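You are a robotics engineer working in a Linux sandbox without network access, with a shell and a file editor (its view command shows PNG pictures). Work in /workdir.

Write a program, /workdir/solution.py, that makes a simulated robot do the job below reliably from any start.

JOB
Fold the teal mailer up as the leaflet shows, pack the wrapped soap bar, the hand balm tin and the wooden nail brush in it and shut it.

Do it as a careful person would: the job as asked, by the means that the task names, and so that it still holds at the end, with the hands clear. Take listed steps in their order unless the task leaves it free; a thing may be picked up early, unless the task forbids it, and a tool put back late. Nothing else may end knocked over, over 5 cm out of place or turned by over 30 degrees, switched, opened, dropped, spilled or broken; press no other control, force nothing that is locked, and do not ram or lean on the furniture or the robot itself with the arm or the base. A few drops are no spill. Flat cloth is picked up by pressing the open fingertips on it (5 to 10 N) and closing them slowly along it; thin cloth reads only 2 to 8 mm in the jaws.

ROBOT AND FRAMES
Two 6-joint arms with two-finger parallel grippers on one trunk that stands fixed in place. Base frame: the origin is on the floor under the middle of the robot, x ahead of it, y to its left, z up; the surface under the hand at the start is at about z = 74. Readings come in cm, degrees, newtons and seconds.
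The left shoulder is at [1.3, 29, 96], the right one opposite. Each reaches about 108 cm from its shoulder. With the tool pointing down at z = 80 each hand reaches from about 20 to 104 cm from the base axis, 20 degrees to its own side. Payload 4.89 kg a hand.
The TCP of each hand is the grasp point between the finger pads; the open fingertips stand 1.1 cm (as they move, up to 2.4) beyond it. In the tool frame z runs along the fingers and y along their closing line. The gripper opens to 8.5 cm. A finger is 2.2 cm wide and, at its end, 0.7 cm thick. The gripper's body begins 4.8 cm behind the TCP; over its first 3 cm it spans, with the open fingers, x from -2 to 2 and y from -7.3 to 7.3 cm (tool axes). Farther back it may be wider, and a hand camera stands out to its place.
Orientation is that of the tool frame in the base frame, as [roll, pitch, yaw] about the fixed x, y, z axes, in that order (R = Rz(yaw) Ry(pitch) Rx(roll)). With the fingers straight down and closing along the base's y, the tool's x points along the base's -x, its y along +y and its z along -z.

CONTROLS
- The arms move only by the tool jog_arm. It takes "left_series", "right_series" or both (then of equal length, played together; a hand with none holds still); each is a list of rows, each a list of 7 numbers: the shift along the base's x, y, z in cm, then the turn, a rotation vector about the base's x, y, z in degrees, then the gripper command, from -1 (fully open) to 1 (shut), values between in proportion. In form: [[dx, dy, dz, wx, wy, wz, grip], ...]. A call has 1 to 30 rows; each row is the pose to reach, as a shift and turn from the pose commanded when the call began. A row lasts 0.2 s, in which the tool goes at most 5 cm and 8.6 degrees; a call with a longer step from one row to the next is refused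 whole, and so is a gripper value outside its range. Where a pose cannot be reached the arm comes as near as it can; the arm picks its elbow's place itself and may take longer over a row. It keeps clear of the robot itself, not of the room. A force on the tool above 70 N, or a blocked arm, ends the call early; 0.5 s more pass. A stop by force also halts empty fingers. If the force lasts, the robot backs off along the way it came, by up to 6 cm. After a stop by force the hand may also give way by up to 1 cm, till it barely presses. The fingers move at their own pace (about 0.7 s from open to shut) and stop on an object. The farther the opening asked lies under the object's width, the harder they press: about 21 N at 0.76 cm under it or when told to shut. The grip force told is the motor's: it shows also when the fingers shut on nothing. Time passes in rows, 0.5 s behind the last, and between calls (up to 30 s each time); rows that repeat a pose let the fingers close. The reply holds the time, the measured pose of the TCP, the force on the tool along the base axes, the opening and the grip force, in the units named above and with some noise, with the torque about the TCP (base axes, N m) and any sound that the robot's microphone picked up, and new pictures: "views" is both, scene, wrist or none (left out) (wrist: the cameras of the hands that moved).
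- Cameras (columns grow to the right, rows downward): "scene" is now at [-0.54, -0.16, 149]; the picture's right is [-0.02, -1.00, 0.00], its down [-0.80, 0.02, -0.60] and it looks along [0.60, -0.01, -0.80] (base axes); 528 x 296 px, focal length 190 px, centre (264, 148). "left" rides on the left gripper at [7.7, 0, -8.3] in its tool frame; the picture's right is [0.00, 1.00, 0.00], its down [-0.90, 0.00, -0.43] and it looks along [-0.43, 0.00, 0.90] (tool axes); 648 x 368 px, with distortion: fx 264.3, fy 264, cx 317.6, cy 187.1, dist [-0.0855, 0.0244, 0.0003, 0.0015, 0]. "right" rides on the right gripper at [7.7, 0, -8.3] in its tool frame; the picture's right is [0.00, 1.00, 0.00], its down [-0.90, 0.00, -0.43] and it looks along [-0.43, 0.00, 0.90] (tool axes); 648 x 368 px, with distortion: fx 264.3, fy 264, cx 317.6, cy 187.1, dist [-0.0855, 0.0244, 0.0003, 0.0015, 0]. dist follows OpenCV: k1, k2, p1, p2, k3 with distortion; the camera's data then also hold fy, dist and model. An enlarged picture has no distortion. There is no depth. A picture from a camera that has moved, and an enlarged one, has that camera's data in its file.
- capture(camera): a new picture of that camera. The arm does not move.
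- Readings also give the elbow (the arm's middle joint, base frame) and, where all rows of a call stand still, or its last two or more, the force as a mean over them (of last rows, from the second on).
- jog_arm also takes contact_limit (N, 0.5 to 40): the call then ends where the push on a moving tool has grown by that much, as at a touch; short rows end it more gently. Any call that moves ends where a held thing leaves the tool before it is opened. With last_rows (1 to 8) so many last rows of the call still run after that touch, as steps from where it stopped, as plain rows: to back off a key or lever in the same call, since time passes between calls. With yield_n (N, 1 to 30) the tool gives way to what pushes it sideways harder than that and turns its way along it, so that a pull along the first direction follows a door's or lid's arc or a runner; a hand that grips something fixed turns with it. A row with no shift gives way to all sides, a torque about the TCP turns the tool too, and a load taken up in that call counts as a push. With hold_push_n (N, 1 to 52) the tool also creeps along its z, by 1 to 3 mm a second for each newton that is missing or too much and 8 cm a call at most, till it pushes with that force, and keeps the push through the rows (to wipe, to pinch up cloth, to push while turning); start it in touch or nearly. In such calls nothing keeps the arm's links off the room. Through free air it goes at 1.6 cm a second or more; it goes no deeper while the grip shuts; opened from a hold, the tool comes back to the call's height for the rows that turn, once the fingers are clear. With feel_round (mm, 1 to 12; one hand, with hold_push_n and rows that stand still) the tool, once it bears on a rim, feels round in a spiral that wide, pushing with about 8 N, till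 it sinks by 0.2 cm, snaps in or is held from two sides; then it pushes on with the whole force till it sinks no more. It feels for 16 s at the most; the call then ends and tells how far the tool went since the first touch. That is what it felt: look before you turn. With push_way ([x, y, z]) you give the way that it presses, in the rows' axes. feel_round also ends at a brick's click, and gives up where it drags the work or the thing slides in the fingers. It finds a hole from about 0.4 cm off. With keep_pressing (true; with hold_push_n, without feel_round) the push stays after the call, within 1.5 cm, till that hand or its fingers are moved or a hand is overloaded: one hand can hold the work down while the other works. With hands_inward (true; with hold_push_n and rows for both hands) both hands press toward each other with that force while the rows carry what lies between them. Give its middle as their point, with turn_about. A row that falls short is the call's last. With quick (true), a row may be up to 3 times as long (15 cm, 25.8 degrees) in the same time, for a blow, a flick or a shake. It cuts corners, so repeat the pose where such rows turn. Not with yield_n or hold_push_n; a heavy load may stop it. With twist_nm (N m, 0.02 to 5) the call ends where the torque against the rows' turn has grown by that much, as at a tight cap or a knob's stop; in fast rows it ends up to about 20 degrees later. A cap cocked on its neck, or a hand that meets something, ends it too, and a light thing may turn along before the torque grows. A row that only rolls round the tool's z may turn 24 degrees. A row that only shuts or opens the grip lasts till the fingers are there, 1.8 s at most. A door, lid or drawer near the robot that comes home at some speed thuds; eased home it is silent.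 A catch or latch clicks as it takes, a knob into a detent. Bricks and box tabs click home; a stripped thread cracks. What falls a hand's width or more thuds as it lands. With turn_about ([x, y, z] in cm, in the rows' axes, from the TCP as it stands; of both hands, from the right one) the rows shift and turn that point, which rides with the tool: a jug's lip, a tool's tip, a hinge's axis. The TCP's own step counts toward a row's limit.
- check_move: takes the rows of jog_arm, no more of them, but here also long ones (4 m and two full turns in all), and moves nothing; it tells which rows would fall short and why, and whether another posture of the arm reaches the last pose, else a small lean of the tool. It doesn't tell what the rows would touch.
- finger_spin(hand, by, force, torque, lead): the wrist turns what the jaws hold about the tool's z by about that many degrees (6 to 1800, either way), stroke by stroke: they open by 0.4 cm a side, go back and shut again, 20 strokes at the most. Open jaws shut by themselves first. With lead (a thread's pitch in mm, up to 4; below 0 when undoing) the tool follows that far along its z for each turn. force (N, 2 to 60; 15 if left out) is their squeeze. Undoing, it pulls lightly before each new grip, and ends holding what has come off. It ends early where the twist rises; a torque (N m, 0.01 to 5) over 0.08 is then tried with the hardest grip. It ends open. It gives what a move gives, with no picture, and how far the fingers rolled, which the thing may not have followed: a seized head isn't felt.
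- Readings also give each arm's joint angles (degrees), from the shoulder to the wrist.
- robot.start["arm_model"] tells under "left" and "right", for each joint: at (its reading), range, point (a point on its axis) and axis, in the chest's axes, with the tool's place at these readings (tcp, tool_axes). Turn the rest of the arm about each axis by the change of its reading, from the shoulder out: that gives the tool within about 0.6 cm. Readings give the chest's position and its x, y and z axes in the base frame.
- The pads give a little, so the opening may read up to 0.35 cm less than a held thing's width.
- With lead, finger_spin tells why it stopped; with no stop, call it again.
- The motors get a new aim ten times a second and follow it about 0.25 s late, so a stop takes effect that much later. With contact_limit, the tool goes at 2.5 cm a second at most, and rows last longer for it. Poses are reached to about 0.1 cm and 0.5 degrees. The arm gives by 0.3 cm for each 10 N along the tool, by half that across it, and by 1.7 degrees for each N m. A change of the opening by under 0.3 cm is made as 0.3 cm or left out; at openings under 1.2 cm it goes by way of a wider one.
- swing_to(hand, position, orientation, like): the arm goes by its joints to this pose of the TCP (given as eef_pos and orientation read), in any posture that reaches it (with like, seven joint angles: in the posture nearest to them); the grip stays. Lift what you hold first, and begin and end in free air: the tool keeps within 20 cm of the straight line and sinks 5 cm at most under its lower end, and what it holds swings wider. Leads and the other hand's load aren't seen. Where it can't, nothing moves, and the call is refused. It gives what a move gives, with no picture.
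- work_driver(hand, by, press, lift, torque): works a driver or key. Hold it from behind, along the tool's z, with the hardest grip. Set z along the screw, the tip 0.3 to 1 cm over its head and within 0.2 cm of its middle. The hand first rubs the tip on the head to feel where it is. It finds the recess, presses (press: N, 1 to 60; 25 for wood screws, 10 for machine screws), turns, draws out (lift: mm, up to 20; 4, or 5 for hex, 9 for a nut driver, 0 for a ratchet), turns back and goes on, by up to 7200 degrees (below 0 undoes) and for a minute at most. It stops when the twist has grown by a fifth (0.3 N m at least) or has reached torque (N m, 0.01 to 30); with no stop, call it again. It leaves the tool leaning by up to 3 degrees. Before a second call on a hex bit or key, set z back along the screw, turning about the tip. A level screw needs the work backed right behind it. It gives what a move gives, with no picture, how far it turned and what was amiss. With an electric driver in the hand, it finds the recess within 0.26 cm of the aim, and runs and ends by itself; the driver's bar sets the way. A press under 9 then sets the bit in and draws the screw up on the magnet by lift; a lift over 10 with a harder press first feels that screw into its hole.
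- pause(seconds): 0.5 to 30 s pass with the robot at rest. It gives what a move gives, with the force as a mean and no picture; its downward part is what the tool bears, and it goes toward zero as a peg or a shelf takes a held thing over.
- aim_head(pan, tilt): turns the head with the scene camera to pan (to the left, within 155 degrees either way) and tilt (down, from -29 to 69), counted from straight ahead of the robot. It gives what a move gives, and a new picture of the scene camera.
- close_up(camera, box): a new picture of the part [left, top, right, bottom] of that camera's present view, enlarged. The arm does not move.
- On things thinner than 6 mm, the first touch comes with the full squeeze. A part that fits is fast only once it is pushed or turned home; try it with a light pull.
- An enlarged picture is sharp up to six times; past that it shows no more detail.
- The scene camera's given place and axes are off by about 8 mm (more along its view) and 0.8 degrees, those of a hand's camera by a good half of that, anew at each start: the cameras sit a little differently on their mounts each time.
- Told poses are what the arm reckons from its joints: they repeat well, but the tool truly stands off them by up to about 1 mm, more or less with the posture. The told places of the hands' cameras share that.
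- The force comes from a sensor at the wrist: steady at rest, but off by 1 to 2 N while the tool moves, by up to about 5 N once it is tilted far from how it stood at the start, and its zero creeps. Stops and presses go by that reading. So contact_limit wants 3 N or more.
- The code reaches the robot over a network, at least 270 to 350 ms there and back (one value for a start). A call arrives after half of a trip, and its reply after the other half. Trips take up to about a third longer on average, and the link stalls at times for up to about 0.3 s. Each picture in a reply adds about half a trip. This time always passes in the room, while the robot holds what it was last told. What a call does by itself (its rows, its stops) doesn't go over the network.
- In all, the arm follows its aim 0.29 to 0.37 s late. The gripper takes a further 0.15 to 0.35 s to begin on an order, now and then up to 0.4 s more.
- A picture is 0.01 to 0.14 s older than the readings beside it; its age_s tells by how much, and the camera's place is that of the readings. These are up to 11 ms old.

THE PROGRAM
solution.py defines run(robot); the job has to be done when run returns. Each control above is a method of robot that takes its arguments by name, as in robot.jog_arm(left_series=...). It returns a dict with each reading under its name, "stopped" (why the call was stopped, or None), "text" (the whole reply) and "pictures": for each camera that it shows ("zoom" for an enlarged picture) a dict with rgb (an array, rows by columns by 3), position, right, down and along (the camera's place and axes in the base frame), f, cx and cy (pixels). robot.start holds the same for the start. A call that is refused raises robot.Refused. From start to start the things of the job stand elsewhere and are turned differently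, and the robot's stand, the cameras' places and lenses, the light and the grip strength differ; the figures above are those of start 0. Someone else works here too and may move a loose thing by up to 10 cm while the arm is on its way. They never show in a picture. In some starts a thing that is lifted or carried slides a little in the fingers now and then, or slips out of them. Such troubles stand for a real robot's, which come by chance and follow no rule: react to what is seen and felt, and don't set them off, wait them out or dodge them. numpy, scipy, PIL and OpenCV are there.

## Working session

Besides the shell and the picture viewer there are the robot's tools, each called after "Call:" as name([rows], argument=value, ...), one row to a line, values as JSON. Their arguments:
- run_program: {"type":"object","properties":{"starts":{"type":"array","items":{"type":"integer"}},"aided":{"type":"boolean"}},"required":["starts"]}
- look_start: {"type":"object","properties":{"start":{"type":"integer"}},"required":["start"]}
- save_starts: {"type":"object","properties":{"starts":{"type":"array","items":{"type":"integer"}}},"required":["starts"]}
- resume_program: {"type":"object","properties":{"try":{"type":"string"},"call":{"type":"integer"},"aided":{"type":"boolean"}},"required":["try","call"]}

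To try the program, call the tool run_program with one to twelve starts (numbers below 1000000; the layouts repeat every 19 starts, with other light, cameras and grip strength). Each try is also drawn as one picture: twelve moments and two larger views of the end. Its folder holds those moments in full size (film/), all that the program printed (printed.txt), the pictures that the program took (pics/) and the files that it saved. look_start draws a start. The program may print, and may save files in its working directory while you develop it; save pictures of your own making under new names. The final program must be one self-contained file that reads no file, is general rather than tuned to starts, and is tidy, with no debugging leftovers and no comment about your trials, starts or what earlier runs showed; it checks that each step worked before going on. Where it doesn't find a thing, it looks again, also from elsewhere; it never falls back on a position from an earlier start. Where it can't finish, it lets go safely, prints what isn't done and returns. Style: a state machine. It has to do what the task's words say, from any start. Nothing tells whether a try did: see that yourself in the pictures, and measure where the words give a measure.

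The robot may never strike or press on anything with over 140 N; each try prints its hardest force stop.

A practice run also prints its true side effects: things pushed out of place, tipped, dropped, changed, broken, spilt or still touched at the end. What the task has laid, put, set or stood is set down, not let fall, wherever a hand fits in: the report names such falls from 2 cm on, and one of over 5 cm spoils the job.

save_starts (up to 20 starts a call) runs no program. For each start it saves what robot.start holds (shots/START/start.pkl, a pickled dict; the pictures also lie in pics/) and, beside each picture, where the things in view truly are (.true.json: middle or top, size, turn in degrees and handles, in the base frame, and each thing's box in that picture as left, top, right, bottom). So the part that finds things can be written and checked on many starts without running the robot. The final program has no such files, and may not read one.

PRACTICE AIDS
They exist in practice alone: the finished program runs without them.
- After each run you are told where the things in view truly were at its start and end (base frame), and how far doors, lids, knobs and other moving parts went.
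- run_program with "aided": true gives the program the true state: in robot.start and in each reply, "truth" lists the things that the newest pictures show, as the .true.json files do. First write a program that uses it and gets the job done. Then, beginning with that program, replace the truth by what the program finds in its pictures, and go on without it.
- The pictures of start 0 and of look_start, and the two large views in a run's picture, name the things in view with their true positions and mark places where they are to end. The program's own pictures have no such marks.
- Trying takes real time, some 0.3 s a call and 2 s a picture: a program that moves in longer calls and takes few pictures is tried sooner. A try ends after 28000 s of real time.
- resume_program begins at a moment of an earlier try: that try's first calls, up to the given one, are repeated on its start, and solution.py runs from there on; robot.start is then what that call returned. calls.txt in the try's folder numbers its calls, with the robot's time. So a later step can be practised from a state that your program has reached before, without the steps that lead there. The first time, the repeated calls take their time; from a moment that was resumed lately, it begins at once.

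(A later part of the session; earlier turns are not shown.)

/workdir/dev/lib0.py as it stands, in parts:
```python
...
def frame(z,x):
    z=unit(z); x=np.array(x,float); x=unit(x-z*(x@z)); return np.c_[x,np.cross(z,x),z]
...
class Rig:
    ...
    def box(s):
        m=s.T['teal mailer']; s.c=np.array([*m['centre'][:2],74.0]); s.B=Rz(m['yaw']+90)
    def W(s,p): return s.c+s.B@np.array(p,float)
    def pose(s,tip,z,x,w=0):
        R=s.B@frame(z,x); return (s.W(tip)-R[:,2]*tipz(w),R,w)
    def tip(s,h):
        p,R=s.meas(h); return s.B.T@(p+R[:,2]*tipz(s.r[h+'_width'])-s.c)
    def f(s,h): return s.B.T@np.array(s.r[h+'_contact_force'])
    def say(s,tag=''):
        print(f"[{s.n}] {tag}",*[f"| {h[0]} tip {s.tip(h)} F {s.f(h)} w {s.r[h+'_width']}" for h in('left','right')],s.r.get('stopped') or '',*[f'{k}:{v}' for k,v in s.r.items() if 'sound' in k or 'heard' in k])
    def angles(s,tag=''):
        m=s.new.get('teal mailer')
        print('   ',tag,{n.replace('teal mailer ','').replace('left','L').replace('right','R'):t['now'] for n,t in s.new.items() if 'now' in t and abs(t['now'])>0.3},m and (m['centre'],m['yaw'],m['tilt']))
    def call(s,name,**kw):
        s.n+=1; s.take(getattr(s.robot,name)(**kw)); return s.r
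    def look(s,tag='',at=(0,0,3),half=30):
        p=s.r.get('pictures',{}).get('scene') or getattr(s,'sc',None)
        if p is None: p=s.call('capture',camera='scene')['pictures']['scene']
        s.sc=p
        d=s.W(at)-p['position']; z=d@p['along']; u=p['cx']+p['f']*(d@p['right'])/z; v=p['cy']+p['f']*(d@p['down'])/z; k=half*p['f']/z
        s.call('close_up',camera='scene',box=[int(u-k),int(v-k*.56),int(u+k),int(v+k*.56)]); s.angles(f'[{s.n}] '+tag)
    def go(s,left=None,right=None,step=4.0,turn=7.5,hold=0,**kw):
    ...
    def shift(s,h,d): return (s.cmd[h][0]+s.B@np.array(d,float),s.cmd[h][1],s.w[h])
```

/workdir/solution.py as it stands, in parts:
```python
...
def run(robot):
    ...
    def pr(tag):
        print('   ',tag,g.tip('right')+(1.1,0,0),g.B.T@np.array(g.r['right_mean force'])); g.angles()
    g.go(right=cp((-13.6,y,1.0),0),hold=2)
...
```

Call:
run_program(starts=[12], aided=true)

```text
start 12: the program ran to its end; ended at 33 s after 15 calls; force stops 0; side effects: gift box is still touched; picture: runs/009_start12/film.png
truly, at the start (base frame, cm): teal mailer middle [53.2, 3.0, 74.1], turned -87.0 degrees; wrapped soap bar middle [43.5, 34.6, 75.0], turned -22.0 degrees; teal mailer inside top [53.6, 3.0, 74.3], turned -87.0 degrees; hand balm tin middle [64.5, -27.9, 74.9], turned 95.0 degrees; wooden nail brush middle [45.6, -28.2, 75.0], turned -145.0 degrees; teal mailer left inner wall middle [52.1, 24.2, 74.1], turned to 0.0 degrees (shut 90.0, open 0.0); teal mailer left wall top middle [52.2, 20.7, 74.1], turned to 0.0 degrees (shut 90.0, open 0.0); teal mailer left back ear middle [62.2, 17.0, 74.1], turned to 0.0 degrees (shut 90.0, open 0.0); teal mailer left outer wall middle [52.4, 17.1, 74.1], turned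 to 0.0 degrees (shut 90.0, open 0.0); teal mailer left lid wing middle [72.3, 16.2, 74.1], turned to 0.0 degrees (shut 90.0, open 0.0); teal mailer left front ear middle [42.7, 16.0, 74.1], turned to -0.0 degrees (shut 90.0, open 0.0); teal mailer right inner wall middle [54.3, -18.2, 74.1], turned to 0.0 degrees (shut 90.0, open 0.0); leaflet middle [87.0, -32.5, 87.3], turned -94.0 degrees; teal mailer right wall top middle [54.1, -14.7, 74.1], turned to 0.0 degrees (shut 90.0, open 0.0); teal mailer back wall middle [63.1, 3.5, 74.1], turned to -0.0 degrees (shut 90.0, open 0.0); teal mailer right outer wall middle [53.9, -11.1, 74.1], turned to 0.0 degrees (shut 90.0, open 0.0)
truly, at the end (base frame, cm): teal mailer middle [53.4, 3.0, 74.1], turned -87.0 degrees; wrapped soap bar middle [43.5, 34.6, 75.0], turned -22.0 degrees; teal mailer inside top [53.8, 3.0, 74.3], turned -87.0 degrees; wooden nail brush middle [45.6, -28.2, 75.0], turned -145.0 degrees; teal mailer back wall middle [63.3, 3.6, 74.1], turned to 0.0 degrees (shut 90.0, open 0.0); teal mailer front wall middle [43.5, 2.4, 74.2], turned to 0.8 degrees (shut 90.0, open 0.0); teal mailer right front ear middle [44.4, -11.1, 74.2], turned to 0.0 degrees (shut 90.0, open 0.0); teal mailer right back ear middle [63.9, -9.9, 74.2], turned to 0.0 degrees (shut 90.0, open 0.0); teal mailer lid middle [73.0, 4.2, 74.2], turned to -0.0 degrees (shut 90.0, open 0.0); teal mailer right outer wall middle [54.2, -11.1, 74.2], turned to 0.0 degrees (shut 90.0, open 0.0); teal mailer left back ear middle [62.3, 17.1, 74.2], turned to 0.0 degrees (shut 90.0, open 0.0); teal mailer left outer wall middle [52.5, 17.1, 74.2], turned to 0.0 degrees (shut 90.0, open 0.0); teal mailer right wall top middle [54.4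, -14.7, 74.2], turned to -0.0 degrees (shut 90.0, open 0.0); teal mailer left front ear middle [42.8, 15.9, 74.2], turned to 0.0 degrees (shut 90.0, open 0.0); teal mailer right lid wing middle [73.9, -7.9, 74.2], turned to 0.0 degrees (shut 90.0, open 0.0); teal mailer left wall top middle [52.3, 20.7, 74.2], turned to -0.0 degrees (shut 90.0, open 0.0)
truly, parts that move: teal mailer left inner wall turns from 90 (shut) to 0 (open) degrees: 0 at the start, 0 to 0 on the way, 0 at the end; teal mailer left wall top turns from 90 (shut) to 0 (open) degrees: 0 at the start, 0 to 0 on the way, -0 at the end; teal mailer left back ear turns from 90 (shut) to 0 (open) degrees: 0 at the start, 0 to 0 on the way, 0 at the end; teal mailer left outer wall turns from 90 (shut) to 0 (open) degrees: 0 at the start, 0 to 0 on the way, 0 at the end; teal mailer left lid wing turns from 90 (shut) to 0 (open) degrees: 0 at the start, 0 to 0 on the way, 0 at the end; teal mailer left front ear turns from 90 (shut) to 0 (open) degrees: -0 at the start, -0 to -0 on the way, 0 at the end; teal mailer right inner wall turns from 90 (shut) to 0 (open) degrees: 0 at the start, 0 to 0 on the way, 0 at the end; teal mailer right wall top turns from 90 (shut) to 0 (open) degrees: 0 at the start, 0 to 0 on the way, -0 at the end
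[4] press | l tip [ 4.48 -1.96  0.53] F [-3.26  0.87 14.8 ] w 0.0 | r tip [-15.31  -4.02   1.48] F [-0.12 -0.39 -0.5 ] w 0.0 
    in [-13.1   -4.02  -0.04] [-4.27 -0.33  0.2 ]
     {} ([53.2, 3.0, 74.1], -87.0, 0)
    (-12.8, 0.2) [-13.07  -4.02   0.09] [-4.12 -0.02 -0.87]
     {'front wall': 1.2} ([53.2, 3.0, 74.1], -87.0, 0)
    (-12.7, 0.4) [-13.01  -4.07   0.23] [-5.78 -0.88 -1.26]
     {'front wall': 2.0} ([53.3, 3.0, 74.1], -87.0, 0)
    (-12.6, 0.6) [-12.94  -4.04   0.4 ] [-6.56 -1.89 -1.59]
     {'front wall': 3.5} ([53.3, 3.0, 74.2], -87.0, 0)
    (-12.45, 0.9) [-12.58  -3.98   0.91] [-0.66 -0.21 -0.2 ]
     {'front wall': 0.8} ([53.4, 3.0, 74.1], -87.0, 0)
    (-12.3, 1.2) [-12.39  -3.97   1.2 ] [-0.63 -0.05 -0.41]
     {'front wall': 0.8} ([53.4, 3.0, 74.1], -87.0, 0)
    (-12.0, 1.6) [-12.11  -3.95   1.61] [-0.4   0.02 -0.18]
     {'front wall': 0.8} ([53.4, 3.0, 74.1], -87.0, 0)
    (-11.5, 2.0) [-11.63  -3.99   1.99] [-0.72 -0.86 -0.75]
     {'front wall': 0.8} ([53.4, 3.0, 74.1], -87.0, 0)
    [15]  {'front wall': 0.8} ([53.4, 3.0, 74.1], -87.0, 0)
```

```bash
cd /workdir; cat > dev/e4.py <<'E'
def run(robot):
    g=Rig(robot); g.box()
    D=(0,0,-1); y=-3
    zl=(-0.5,0,-1); xl=(-1,0,0)
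    zl=(0,0,-1)
    # holder: open, across X, at the left of the lifter
    g.go(left=g.pose((0,6,12),(0,-0.5,-1),(0,-1,0),8.53),right=g.pose((-14.5,y,12),D,(-1,0,0)))
    g.go(left=g.pose((0,4,1.5),(0,-0.5,-1),(0,-1,0),8.53),right=g.pose((-15.2,y,1.5),D,(-1,0,0)))
    g.go(left=g.shift('left',(0,0,-2)),contact_limit=3,step=0.15)
    g.go(left=g.shift('left',(0,0,-0.8)),step=0.2,hold=3); g.say('press')
    L=6.45; H=np.array([-6.65,y,0.08])
    def cp(c,t):
        t=np.radians(t); z=np.array([np.sin(t),0,-np.cos(t)]); x=np.array([-np.cos(t),0,-np.sin(t)])
        return g.pose(np.array(c)+1.1*x,z,x)
    def pr(tag):
        print('   ',tag,g.tip('right')+(1.1,0,0),g.B.T@np.array(g.r['right_mean force']),'L',g.tip('left'),g.f('left')); g.angles()
    def edge(a,r): 
        a=np.radians(a); return H+r*np.array([-np.cos(a),0,np.sin(a)])
    for k in range(2):
        g.go(right=cp((-13.6,y,1.0),0),hold=2)
        g.go(right=cp((-13.6,y,-0.1),0),step=0.3,hold=2)
        g.go(right=cp((-12.8,y,-0.1),0),step=0.15,hold=3); pr('in')
        g.go(right=[cp(edge(a,r)-(0,0,0.15),0) for a,r in((8,6.1),(18,6.05),(30,6.0),(42,5.8),(52,5.4),(60,5.0))],hold=2,views='scene'); pr('up')
        g.look()
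        g.go(right=cp((-14.5,y,4),0),hold=3,step=1,views='scene'); pr('free')
E
cat dev/lib0.py dev/e4.py > solution.py
```

```text
(no output)
```

Call:
run_program(starts=[12], aided=true)

```text
start 12: the program ran to its end; ended at 37 s after 16 calls; force stops 0; side effects: gift box is still touched; picture: runs/010_start12/film.png
truly, at the start (base frame, cm): teal mailer middle [53.2, 3.0, 74.1], turned -87.0 degrees; wrapped soap bar middle [43.5, 34.6, 75.0], turned -22.0 degrees; teal mailer inside top [53.6, 3.0, 74.3], turned -87.0 degrees; hand balm tin middle [64.5, -27.9, 74.9], turned 95.0 degrees; wooden nail brush middle [45.6, -28.2, 75.0], turned -145.0 degrees; teal mailer left inner wall middle [52.1, 24.2, 74.1], turned to 0.0 degrees (shut 90.0, open 0.0); teal mailer left wall top middle [52.2, 20.7, 74.1], turned to 0.0 degrees (shut 90.0, open 0.0); teal mailer left back ear middle [62.2, 17.0, 74.1], turned to 0.0 degrees (shut 90.0, open 0.0); teal mailer left outer wall middle [52.4, 17.1, 74.1], turned to 0.0 degrees (shut 90.0, open 0.0); teal mailer left lid wing middle [72.3, 16.2, 74.1], turned to 0.0 degrees (shut 90.0, open 0.0); teal mailer left front ear middle [42.7, 16.0, 74.1], turned to -0.0 degrees (shut 90.0, open 0.0); teal mailer right inner wall middle [54.3, -18.2, 74.1], turned to 0.0 degrees (shut 90.0, open 0.0); leaflet middle [87.0, -32.5, 87.3], turned -94.0 degrees; teal mailer right wall top middle [54.1, -14.7, 74.1], turned to 0.0 degrees (shut 90.0, open 0.0); teal mailer back wall middle [63.1, 3.5, 74.1], turned to -0.0 degrees (shut 90.0, open 0.0); teal mailer right outer wall middle [53.9, -11.1, 74.1], turned to 0.0 degrees (shut 90.0, open 0.0)
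truly, at the end (base frame, cm): teal mailer middle [53.4, 3.1, 74.1], turned -86.0 degrees; wrapped soap bar middle [43.5, 34.6, 75.0], turned -22.0 degrees; teal mailer inside top [53.8, 3.1, 74.3], turned -86.0 degrees; hand balm tin middle [64.5, -27.9, 74.9], turned 95.0 degrees; wooden nail brush middle [45.6, -28.2, 75.0], turned -145.0 degrees; teal mailer front wall middle [43.5, 2.4, 74.1], turned to 0.0 degrees (shut 90.0, open 0.0); teal mailer left outer wall middle [52.5, 17.1, 74.2], turned to 0.0 degrees (shut 90.0, open 0.0); teal mailer back wall middle [63.3, 3.7, 74.2], turned to 0.0 degrees (shut 90.0, open 0.0); teal mailer left front ear middle [42.8, 15.9, 74.2], turned to 0.0 degrees (shut 90.0, open 0.0); teal mailer left wall top middle [52.3, 20.7, 74.2], turned to -0.0 degrees (shut 90.0, open 0.0); teal mailer left back ear middle [62.3, 17.1, 74.2], turned to 0.0 degrees (shut 90.0, open 0.0); teal mailer right front ear middle [44.5, -11.0, 74.2], turned to 0.0 degrees (shut 90.0, open 0.0); teal mailer left inner wall middle [52.1, 24.2, 74.2], turned to -0.0 degrees (shut 90.0, open 0.0); teal mailer right outer wall middle [54.3, -11.0, 74.2], turned to 0.0 degrees (shut 90.0, open 0.0); teal mailer lid middle [73.0, 4.3, 74.2], turned to -0.0 degrees (shut 90.0, open 0.0); teal mailer right back ear middle [64.0, -9.8, 74.2], turned to 0.0 degrees (shut 90.0, open 0.0)
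truly, parts that move: teal mailer left inner wall turns from 90 (shut) to 0 (open) degrees: 0 at the start, 0 to 0 on the way, -0 at the end; teal mailer left wall top turns from 90 (shut) to 0 (open) degrees: 0 at the start, 0 to 0 on the way, -0 at the end; teal mailer left back ear turns from 90 (shut) to 0 (open) degrees: 0 at the start, 0 to 0 on the way, 0 at the end; teal mailer left outer wall turns from 90 (shut) to 0 (open) degrees: 0 at the start, 0 to 0 on the way, 0 at the end; teal mailer left lid wing turns from 90 (shut) to 0 (open) degrees: 0 at the start, 0 to 0 on the way, 0 at the end; teal mailer left front ear turns from 90 (shut) to 0 (open) degrees: -0 at the start, -0 to -0 on the way, 0 at the end; teal mailer right inner wall turns from 90 (shut) to 0 (open) degrees: 0 at the start, 0 to 0 on the way, 0 at the end; teal mailer right wall top turns from 90 (shut) to 0 (open) degrees: 0 at the start, 0 to 0 on the way, -0 at the end
[4] press | l tip [-0.04  3.98  0.69] F [-4.02 -0.19 20.3 ] w 8.55 | r tip [-15.26  -2.96   1.5 ] F [-0.14 -0.69  0.1 ] w 0.0 
    in [-13.08  -2.96  -0.07] [-7.89 -1.19  4.06] L [-0.    3.99  0.69] [-2.29  0.22 19.6 ]
     {} ([53.2, 3.0, 74.1], -87.0, 0)
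    up [-9.22 -2.98  4.24] [-0.5   0.24 -0.23] L [0.06 4.02 0.7 ] [-1.05  1.06 19.5 ]
     {'front wall': 0.4} ([53.4, 3.1, 74.1], -86.0, 0)
    [9]  {'front wall': 0.4} ([53.4, 3.1, 74.1], -86.0, 0)
    free [-14.53  -3.03   4.05] [-0.44 -0.63 -0.37] L [0.06 4.01 0.7 ] [-0.85  1.05 19.9 ]
     {'front wall': 0.4} ([53.4, 3.1, 74.1], -86.0, 0)
    in [-12.96  -2.93  -0.07] [-3.67 -0.64  3.05] L [0.05 4.01 0.7 ] [-0.26  0.81 19.4 ]
     {'front wall': 0.4} ([53.4, 3.1, 74.1], -87.0, 0)
    up [-9.19 -2.99  4.21] [-0.24 -0.56  0.33] L [0.06 4.02 0.7 ] [-0.67  0.64 19.1 ]
     {} ([53.4, 3.1, 74.1], -86.0, 0)
    [15]  {} ([53.4, 3.1, 74.1], -86.0, 0)
    free [-14.54  -2.96   3.99] [-0.37 -0.21 -0.11] L [0.06 4.01 0.7 ] [-0.94  1.15 19.2 ]
     {} ([53.4, 3.1, 74.1], -86.0, 0)
```

```bash
cd /workdir; cat > dev/top.py <<'E'
import pickle,numpy as np,cv2
from PIL import Image,ImageDraw
def top(p,z=74.1,res=2.6):
    xs=np.arange(125,15,-1/res); ys=np.arange(90,-90,-1/res)
    X,Y=np.meshgrid(xs,ys,indexing='ij'); d=np.stack([X,Y,X*0+z],-1)-p['position']
    zz=d@p['along']; u=p['cx']+p['f']*(d@p['right'])/zz; v=p['cy']+p['f']*(d@p['down'])/zz
    return cv2.remap(p['rgb'],(u-.5).astype('f'),(v-.5).astype('f'),cv2.INTER_CUBIC)
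ims=[]
for s in range(19):
    p=pickle.load(open(f'/workdir/shots/{s}/start.pkl','rb'))['pictures']['scene']
    im=Image.fromarray(top(p)).point(lambda v:255*(v/255)**0.7); d=ImageDraw.Draw(im); d.text((3,3),str(s),fill='yellow')
    for x in range(20,121,20):
        for y in range(-80,81,20): d.ellipse([(90-y)*2.6-1,(125-x)*2.6-1,(90-y)*2.6+1,(125-x)*2.6+1],fill='red' if (x,y)!=(60,0) else 'yellow')
    ims.append(np.array(im))
ims.append(np.zeros_like(ims[0]))
Image.fromarray(np.vstack([np.hstack(ims[i*4:i*4+4]) for i in range(5)])).save('/workdir/dev/sheet.png')
E
python3 dev/top.py
```

```text
(no output)
```

View /workdir/dev/sheet.png

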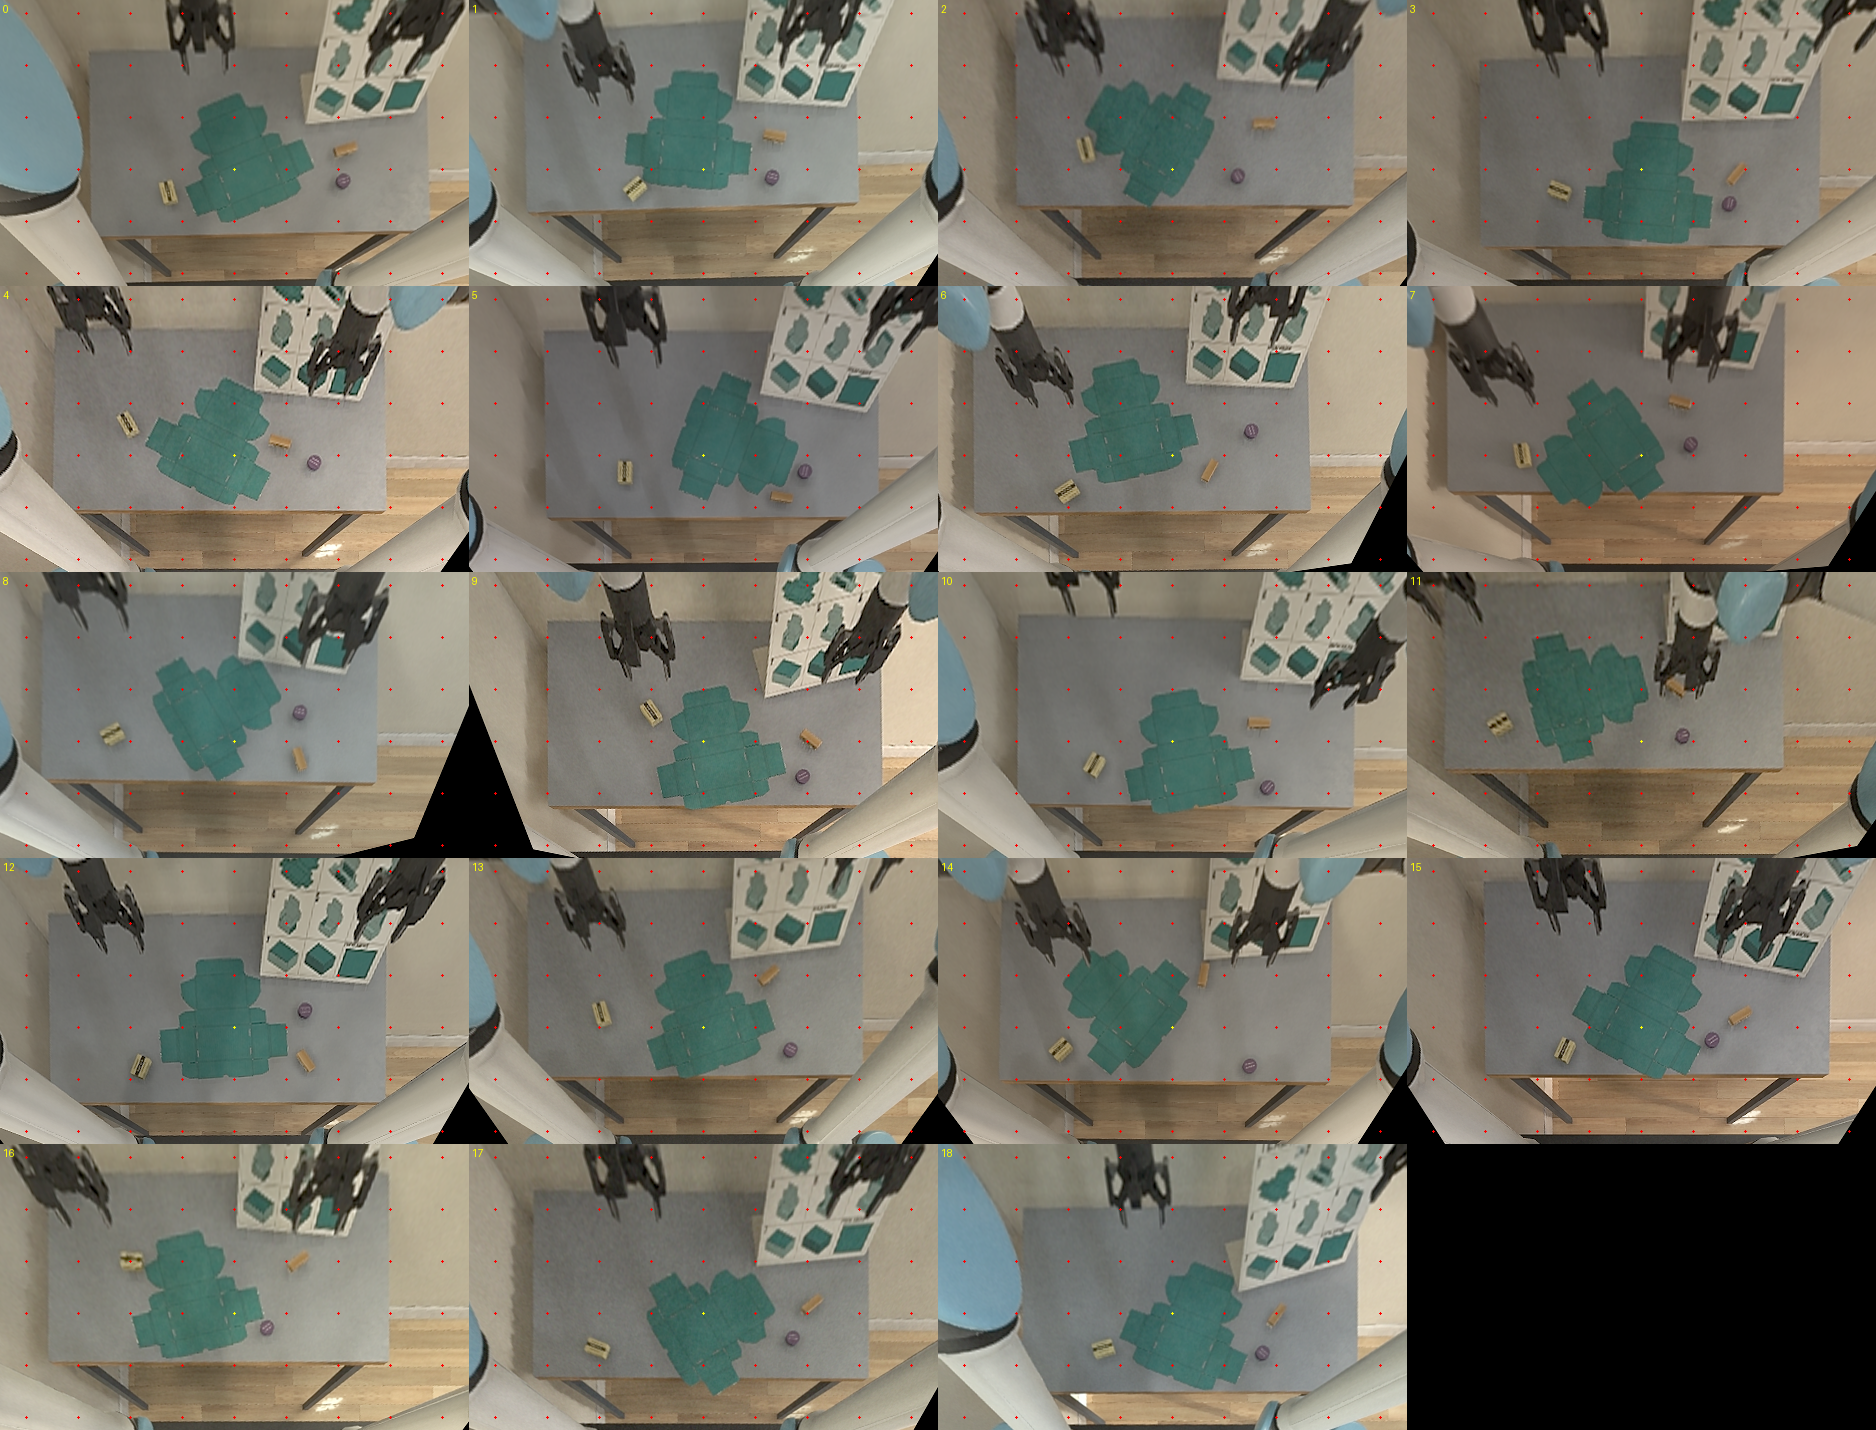

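```bash
cd /workdir
cat > dev/e5.py <<'E'
def run(robot):
    g=Rig(robot); g.box()
    D=(0,0,-1)
    def mf(h): return g.B.T@np.array(g.r[h+'_mean force'])
    g.go(left=g.pose((0,0,12),D,(0,-1,0),8.53),right=g.pose((-3,-30,20),D,(-1,0,0)))
    g.go(left=g.pose((0,0,1.0),D,(0,-1,0),8.53),hold=3); print('zero',mf('left'))
    g.go(left=g.pose((0,0,-0.1),D,(0,-1,0),8.53),step=0.2,hold=3); print('press',mf('left'),g.tip('left'))
    g.c=np.array([49.5,0,74.]); g.B=np.eye(3)
    g.go(left=g.pose((0,0,-0.1),D,(0,-1,0),8.53),step=0.5,turn=2,hold=2,views='scene'); print('slid',mf('left'),g.tip('left'),g.r['left_torque']); g.angles()
    g.go(left=g.pose((0,0,2),D,(0,-1,0),8.53),step=0.5)
    zl=(0,-0.5,-1)
    g.go(left=g.pose((0.5,6,2),zl,(0,-1,0),8.53),hold=1)
    g.go(left=g.pose((0.5,6,0.1),zl,(0,-1,0),8.53),step=0.3,hold=3); print('hold',mf('left'),g.tip('left'))
    y=-7; H=np.array([-6.65,y,0.08])
    def cp(c,t):
        t=np.radians(t); z=np.array([np.sin(t),0,-np.cos(t)]); x=np.array([np.cos(t),0,np.sin(t)])
        R=g.B@frame(z,(0,-1,0))
        return (g.W(np.array(c)-0.6*x)-R[:,2]*2.4,R,0)
    def edge(a,r): 
        a=np.radians(a); return H+r*np.array([-np.cos(a),0,np.sin(a)])+0.16*np.array([-np.sin(a),0,-np.cos(a)])
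    def pr(tag):
        print('   ',tag,g.tip('right'),mf('right'),g.r['right_joint angles']); g.angles()
    g.go(right=cp((-17,y,8),50))
    g.go(right=[cp((-17,y,-2),55),cp((-11.5,y,-2),55)],step=2,hold=3); pr('under')
    g.go(right=cp((-11.5,y,-0.5),55),step=0.5,hold=3,views='scene'); pr('a')
    g.go(right=cp(edge(20,4.5),55),step=0.5,hold=3,views='scene'); pr(20)
    g.go(right=cp((-14,y,-0.5),55),step=1,hold=3,views='scene'); pr('free')
    prev=0
    for a in(45,70,90,110,130):
        t=55 if a<60 else 45
        g.go(right=[cp((-11.8,y,-1.),55)]+[cp(edge(b,4.5),55 if b<50 else 45) for b in range(10,a+1,5)],step=1,hold=3,views='scene'); pr(a)
        if a in(90,130): g.look()
        g.go(right=[cp(edge(b,4.5),55 if b<50 else 45) for b in range(a,9,-10)]+[cp((-11.8,y,-1.),55)],step=1,hold=3,views='scene'); pr('free')
    g.call('pause',seconds=20); g.look()
E
cat dev/lib0.py dev/e5.py > solution.py
```

```text
(no output)
```

Call:
run_program(starts=[13], aided=true)

```text
start 13: the program crashed; ended at 26 s after 9 calls; force stops 0; side effects: gift box is still touched; picture: runs/011_start13/film.png
truly, at the start (base frame, cm): teal mailer middle [56.0, -1.5, 74.1], turned -71.0 degrees; wrapped soap bar middle [63.8, 40.4, 75.0], turned -165.0 degrees; teal mailer inside top [56.4, -1.4, 74.3], turned -71.0 degrees; hand balm tin middle [49.2, -31.7, 74.9], turned -118.0 degrees; wooden nail brush middle [77.4, -23.3, 75.0], turned -49.0 degrees; teal mailer left back ear middle [61.0, 14.4, 74.1], turned to 0.0 degrees (shut 90.0, open 0.0); teal mailer left lid wing middle [70.9, 16.3, 74.1], turned to 0.0 degrees (shut 90.0, open 0.0); teal mailer left inner wall middle [49.2, 18.6, 74.1], turned to 0.0 degrees (shut 90.0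, open 0.0); teal mailer left wall top middle [50.4, 15.3, 74.1], turned to 0.0 degrees (shut 90.0, open 0.0); teal mailer left outer wall middle [51.5, 11.9, 74.1], turned to 0.0 degrees (shut 90.0, open 0.0); teal mailer right inner wall middle [62.8, -21.6, 74.1], turned to 0.0 degrees (shut 90.0, open 0.0); leaflet middle [97.0, -29.0, 87.3], turned -83.0 degrees; teal mailer right wall top middle [61.7, -18.2, 74.1], turned to 0.0 degrees (shut 90.0, open 0.0); teal mailer lid middle [74.6, 4.8, 74.1], turned to -0.0 degrees (shut 90.0, open 0.0); teal mailer back wall middle [65.4, 1.7, 74.1], turned to -0.0 degrees (shut 90.0, open 0.0); teal mailer right outer wall middle [60.5, -14.8, 74.1], turned to 0.0 degrees (shut 90.0, open 0.0)
truly, at the end (base frame, cm): teal mailer middle [51.4, -0.8, 74.1], turned -80.0 degrees; wrapped soap bar middle [63.8, 40.4, 75.0], turned -165.0 degrees; teal mailer inside top [51.8, -0.7, 74.3], turned -80.0 degrees; wooden nail brush middle [77.4, -23.3, 75.0], turned -49.0 degrees; teal mailer left outer wall middle [49.0, 13.1, 74.1], turned to 0.0 degrees (shut 90.0, open 0.0); teal mailer left wall top middle [48.4, 16.7, 74.2], turned to -0.0 degrees (shut 90.0, open 0.0); teal mailer left front ear middle [39.5, 10.9, 74.2], turned to 0.0 degrees (shut 90.0, open 0.0); teal mailer left back ear middle [58.8, 14.2, 74.2], turned to 0.0 degrees (shut 90.0, open 0.0); teal mailer front wall middle [41.6, -2.4, 74.2], turned to 0.0 degrees (shut 90.0, open 0.0); teal mailer back wall middle [61.2, 0.9, 74.1], turned to -0.0 degrees (shut 90.0, open 0.0); teal mailer left inner wall middle [47.8, 20.2, 74.2], turned to -0.0 degrees (shut 90.0, open 0.0); teal mailer right front ear middle [44.0, -15.7, 74.2], turned to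 0.0 degrees (shut 90.0, open 0.0); teal mailer left lid wing middle [68.9, 14.5, 74.2], turned to 0.0 degrees (shut 90.0, open 0.0); teal mailer lid middle [70.7, 2.5, 74.1], turned to -0.0 degrees (shut 90.0, open 0.0); teal mailer right outer wall middle [53.7, -14.7, 74.2], turned to 0.0 degrees (shut 90.0, open 0.0); teal mailer right back ear middle [63.3, -12.4, 74.2], turned to 0.0 degrees (shut 90.0, open 0.0)
truly, parts that move: teal mailer left back ear turns from 90 (shut) to 0 (open) degrees: 0 at the start, 0 to 0 on the way, 0 at the end; teal mailer left lid wing turns from 90 (shut) to 0 (open) degrees: 0 at the start, 0 to 0 on the way, 0 at the end; teal mailer left inner wall turns from 90 (shut) to 0 (open) degrees: 0 at the start, 0 to 0 on the way, -0 at the end; teal mailer left wall top turns from 90 (shut) to 0 (open) degrees: 0 at the start, 0 to 0 on the way, -0 at the end; teal mailer left outer wall turns from 90 (shut) to 0 (open) degrees: 0 at the start, 0 to 0 on the way, 0 at the end; teal mailer right inner wall turns from 90 (shut) to 0 (open) degrees: 0 at the start, 0 to 0 on the way, 0 at the end; teal mailer right wall top turns from 90 (shut) to 0 (open) degrees: 0 at the start, 0 to 0 on the way, -0 at the end; teal mailer lid turns from 90 (shut) to 0 (open) degrees: -0 at the start, -0 to -0 on the way, -0 at the end
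zero [-0.09 -0.41  0.25]
press [-1.46  2.86  9.25] [ 0.04 -0.08  0.25]
slid [2.59 0.07 6.43] [ 0.17 -0.08  0.24] [0.07, -0.14, 0.07]
     {} ([51.4, -0.8, 74.1], -80.0, 0)
hold [-3.18  0.95 15.6 ] [0.54 5.96 0.71]
Traceback (most recent call last):
  File "solution.py", line 98, in run
    g.go(right=[cp((-17,y,-2),55),cp((-11.5,y,-2),55)],step=2,hold=3); pr('under')
    ~~~~^^^^^^^^^^^^^^^^^^^^^^^^^^^^^^^^^^^^^^^^^^^^^^^^^^^^^^^^^^^^^
  File "solution.py", line 70, in go
    elif np.linalg.norm(s.meas(h)[0]-e[0])>1.0: raise RuntimeError(f'SHORT {h} {s.meas(h)[0]-e[0]} '+s.r['text'][-200:])
                                                ^^^^^^^^^^^^^^^^^^^^^^^^^^^^^^^^^^^^^^^^^^^^^^^^^^^^^^^^^^^^^^^^^^^^^^^^
RuntimeError: SHORT right [-5.5   0.    4.81] 
right joints allow a turn about the tool's z of: [60.0, -130.0]
chest position: [-0.04, 0.0, 96.02]
chest axes: [[1.0, 0.0, 0.0003], [0.0, 1.0, 0.0], [-0.0003, 0.0, 1.0]]
head pan, tilt: [-0.4, 50.2]
```

```bash
cd /workdir
cat > dev/kin.py <<'E'
import numpy as np,pickle
from scipy.spatial.transform import Rotation as Rot
def rodr(a,q):
    K=np.array([[0,-a[2],a[1]],[a[2],0,-a[0]],[-a[1],a[0],0]]); return np.eye(3)+np.sin(q)*K+(1-np.cos(q))*K@K
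class Arm:
    def __init__(s,m,chest=(0,0,96.)):
        k=[0,1,3,4,5,6]
        s.at=np.array(m['at'])[k]; s.lim=np.array(m['range'])[k]; s.pt=np.array(m['point'])[k]+chest
        s.ax=np.array(m['axis'])[k]; s.ax/=np.linalg.norm(s.ax,axis=1)[:,None]
        s.tcp=np.array(m['tcp'])+chest; s.R0=Rot.from_matrix(np.array(m['tool_axes']).T).as_matrix()
    def fk(s,q):
        R=np.eye(3); t=np.zeros(3); P=[];A=[]
        for i in range(6):
            P.append(R@s.pt[i]+t); A.append(R@s.ax[i])
            r=rodr(s.ax[i],np.radians(q[i]-s.at[i])); t=t+R@(s.pt[i]-r@s.pt[i]); R=R@r
        return R@s.tcp+t,R@s.R0,np.array(P),np.array(A)
    def ik(s,p,R,q):
        q=np.array(q,float)
        for it in range(60):
            p0,R0,P,A=s.fk(q); e=np.r_[p-p0,20*Rot.from_matrix(R@R0.T).as_rotvec()]
            if np.linalg.norm(e)<0.01: return q,True
            J=np.r_[np.cross(A,p0-P).T,20*A.T]
            d=np.degrees(np.linalg.solve(J.T@J+0.3*np.eye(6),J.T@e)); q=q+d*min(1,15/np.abs(d).max())
        return q,False
def arms(n=13):
    st=pickle.load(open(f'/workdir/shots/{n}/start.pkl','rb'))
    return {h:Arm(st['arm_model'][h]) for h in('left','right')}
E
cd dev; python3 - <<'E'
from kin import *; from lib0 import *
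A=arms(); a=A['right']
print(a.lim.tolist()); print(a.pt); print(a.ax)
print(a.fk([6.3, 25.7, 119.8, 235.5, 6.3, -51.2])[0])
q=a.at
for t in (0,20,40,50,55,70):
  for zz in(82,72):
    t_=np.radians(t); R=frame((np.sin(t_),0,-np.cos(t_)),(0,-1,0))
    q,ok=a.ik(np.array([32.5,-7,zz])-R[:,2]*2.4,R,q); print(t,zz,ok,q,a.fk(q)[2][3:].round(0).tolist())
E
grep -i -E "row|short" /workdir/runs/011_start13/printed.txt | head -3
```

```text
[[-170.0, 170.0], [-95.0, 112.0], [2.0, 164.0], [-66.0, 273.0], [-170.0, 170.0], [-175.0, 175.0]]
[[  6.   -42.    96.  ]
 [  7.51 -28.28  96.  ]
 [ 21.89 -43.05 135.41]
 [ 59.77 -47.23 126.27]
 [ 61.17 -34.61 126.27]
 [ 71.11 -35.73 116.28]]
[[ 0.    0.    1.  ]
 [ 0.11  0.99  0.  ]
 [ 0.11  0.99  0.  ]
 [-0.11 -0.99  0.  ]
 [-0.99  0.11 -0.  ]
 [ 0.   -0.   -1.  ]]
[ 44.91  -0.02 111.99]
0 82 True [ 35.09   8.08 130.69 138.76  90.   -54.9 ] [[32.0, -23.0, 109.0], [24.0, -13.0, 109.0], [33.0, -7.0, 99.0]]
0 72 True [ 35.09  23.68 134.23 157.9   90.   -54.9 ] [[32.0, -23.0, 99.0], [24.0, -13.0, 99.0], [33.0, -7.0, 89.0]]
20 82 True [ 43.51   9.11 139.66 163.55 103.62 -48.26] [[25.0, -23.0, 104.0], [16.0, -14.0, 104.0], [27.0, -7.0, 98.0]]
20 72 True [ 43.51  29.13 141.53 185.44 103.62 -48.26] [[25.0, -23.0, 94.0], [16.0, -14.0, 94.0], [27.0, -7.0, 88.0]]
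40 82 True [ 53.27  20.44 144.95 192.03 121.01 -44.25] [[20.0, -22.0, 98.0], [10.0, -14.0, 98.0], [22.0, -7.0, 95.0]]
40 72 True [ 53.27  43.49 143.13 213.26 121.01 -44.25] [[20.0, -22.0, 88.0], [10.0, -14.0, 88.0], [22.0, -7.0, 85.0]]
50 82 True [ 57.93  29.96 145.31 207.6  130.48 -44.27] [[18.0, -21.0, 94.0], [8.0, -14.0, 94.0], [20.0, -7.0, 93.0]]
50 72 True [ 57.93  52.56 141.15 226.03 130.48 -44.27] [[18.0, -21.0, 84.0], [8.0, -14.0, 84.0], [20.0, -7.0, 83.0]]
55 82 True [ 60.04  35.38 144.74 215.6  135.21 -45.13] [[18.0, -20.0, 91.0], [7.0, -14.0, 91.0], [19.0, -7.0, 92.0]]
55 72 True [ 60.04  57.2  139.4  232.08 135.21 -45.13] [[18.0, -20.0, 81.0], [7.0, -14.0, 81.0], [19.0, -7.0, 82.0]]
70 82 True [ 65.06  52.39 139.15 240.72 148.44 -53.66] [[16.0, -18.0, 84.0], [5.0, -13.0, 84.0], [17.0, -7.0, 88.0]]
70 72 True [ 65.06  70.71 130.66 250.56 148.44 -53.66] [[16.0, -18.0, 74.0], [5.0, -13.0, 74.0], [17.0, -7.0, 78.0]]
    elif np.linalg.norm(s.meas(h)[0]-e[0])>1.0: raise RuntimeError(f'SHORT {h} {s.meas(h)[0]-e[0]} '+s.r['text'][-200:])
RuntimeError: SHORT right [-5.5   0.    4.81] 
```

View /workdir/runs/011_start13/film.png

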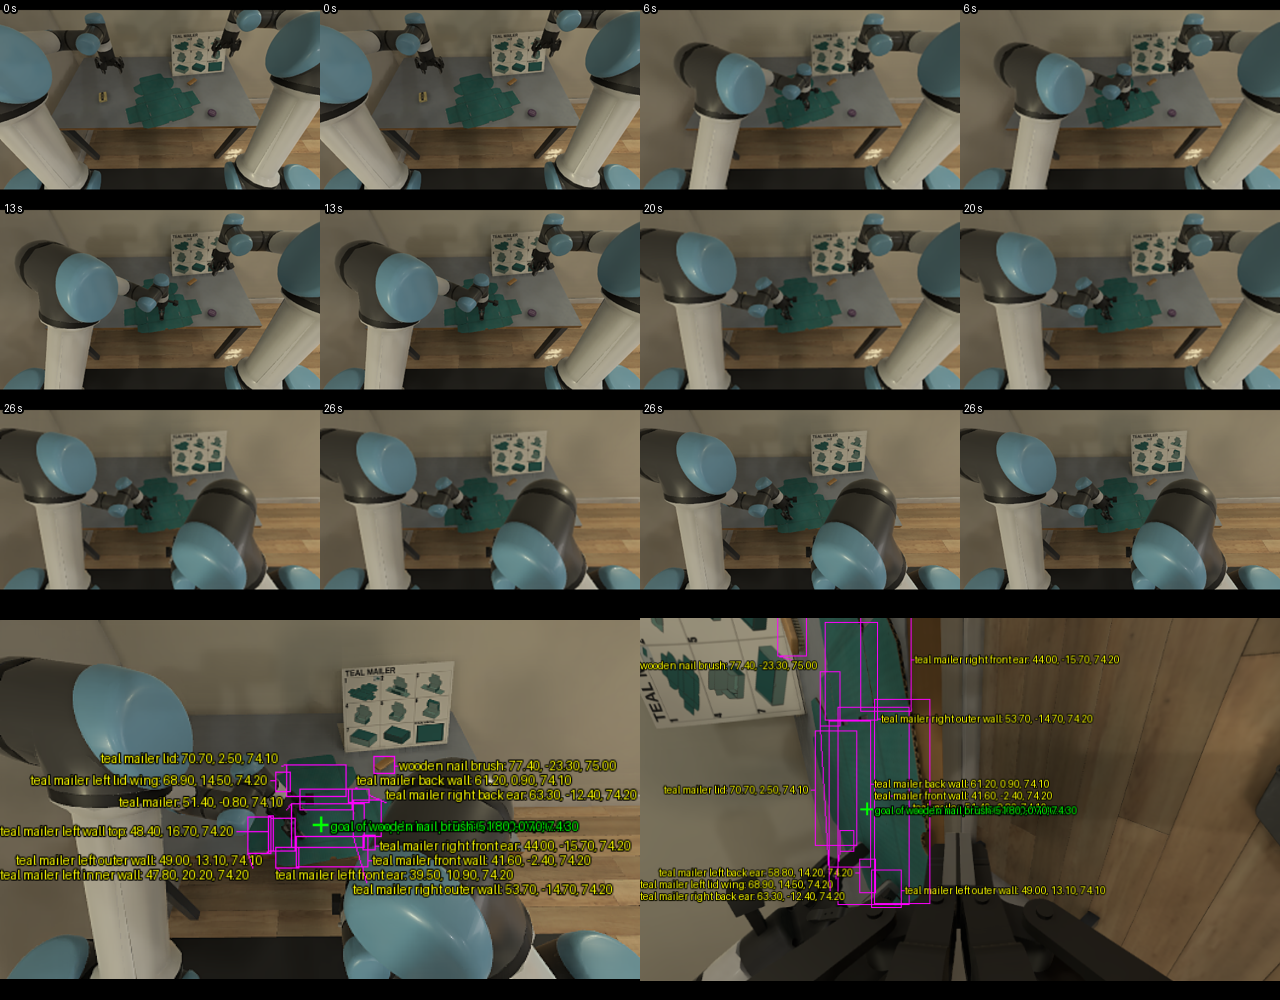

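```bash
cd /workdir
cat > dev/e6.py <<'E'
def run(robot):
    g=Rig(robot); g.box()
    D=(0,0,-1); y=-4
    def mf(h): return g.B.T@np.array(g.r[h+'_mean force'])
    zl=(-0.55,-0.9,-1); xl=(-1,0,0.55); xl=(0,-1,0)
    g.go(left=g.pose((-4.5,y,12),zl,xl),right=g.pose((-15.5,y,12),D,(-1,0,0)))
    g.go(left=g.pose((-4.5,y,2),zl,xl),right=g.pose((-15.2,y,1.5),D,(-1,0,0)),hold=2); print('zero',mf('left'),mf('right'))
    g.go(left=g.shift('left',(0,0,-2)),contact_limit=3,step=0.15)
    g.go(left=g.shift('left',(0,0,-1.0)),step=0.2,hold=3); g.say('press')
    L=6.45; H=np.array([-6.65,y,0.08])
    def cp(c,t):
        t=np.radians(t); z=np.array([np.sin(t),0,-np.cos(t)]); x=np.array([-np.cos(t),0,-np.sin(t)])
        return g.pose(np.array(c)+1.1*x,z,x)
    def pr(tag):
        print('   ',tag,g.tip('right')+(1.1,0,0),mf('right'),'L',g.tip('left'),g.f('left')); g.angles()
    g.go(right=cp((-13.6,y,1.0),0),hold=2)
    g.go(right=cp((-13.6,y,-0.05),0),step=0.3,hold=2)
    g.go(right=cp((-12.5,y,-0.05),0),step=0.15,hold=3,views='scene'); pr('in')
    for x,z in((-12.45,0.4),(-12.35,0.8),(-12.2,1.3),(-12.0,1.9),(-11.6,2.6),(-11.0,3.2),(-10.3,3.6)):
        g.go(right=cp((x,y,z),0),step=0.15,hold=2,views='scene'); pr((x,z))
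    g.go(right=cp((-14.5,y,3),0),hold=3,step=1,views='scene'); pr('free')
E
cat dev/lib0.py dev/e6.py > solution.py
```

```text
(no output)
```

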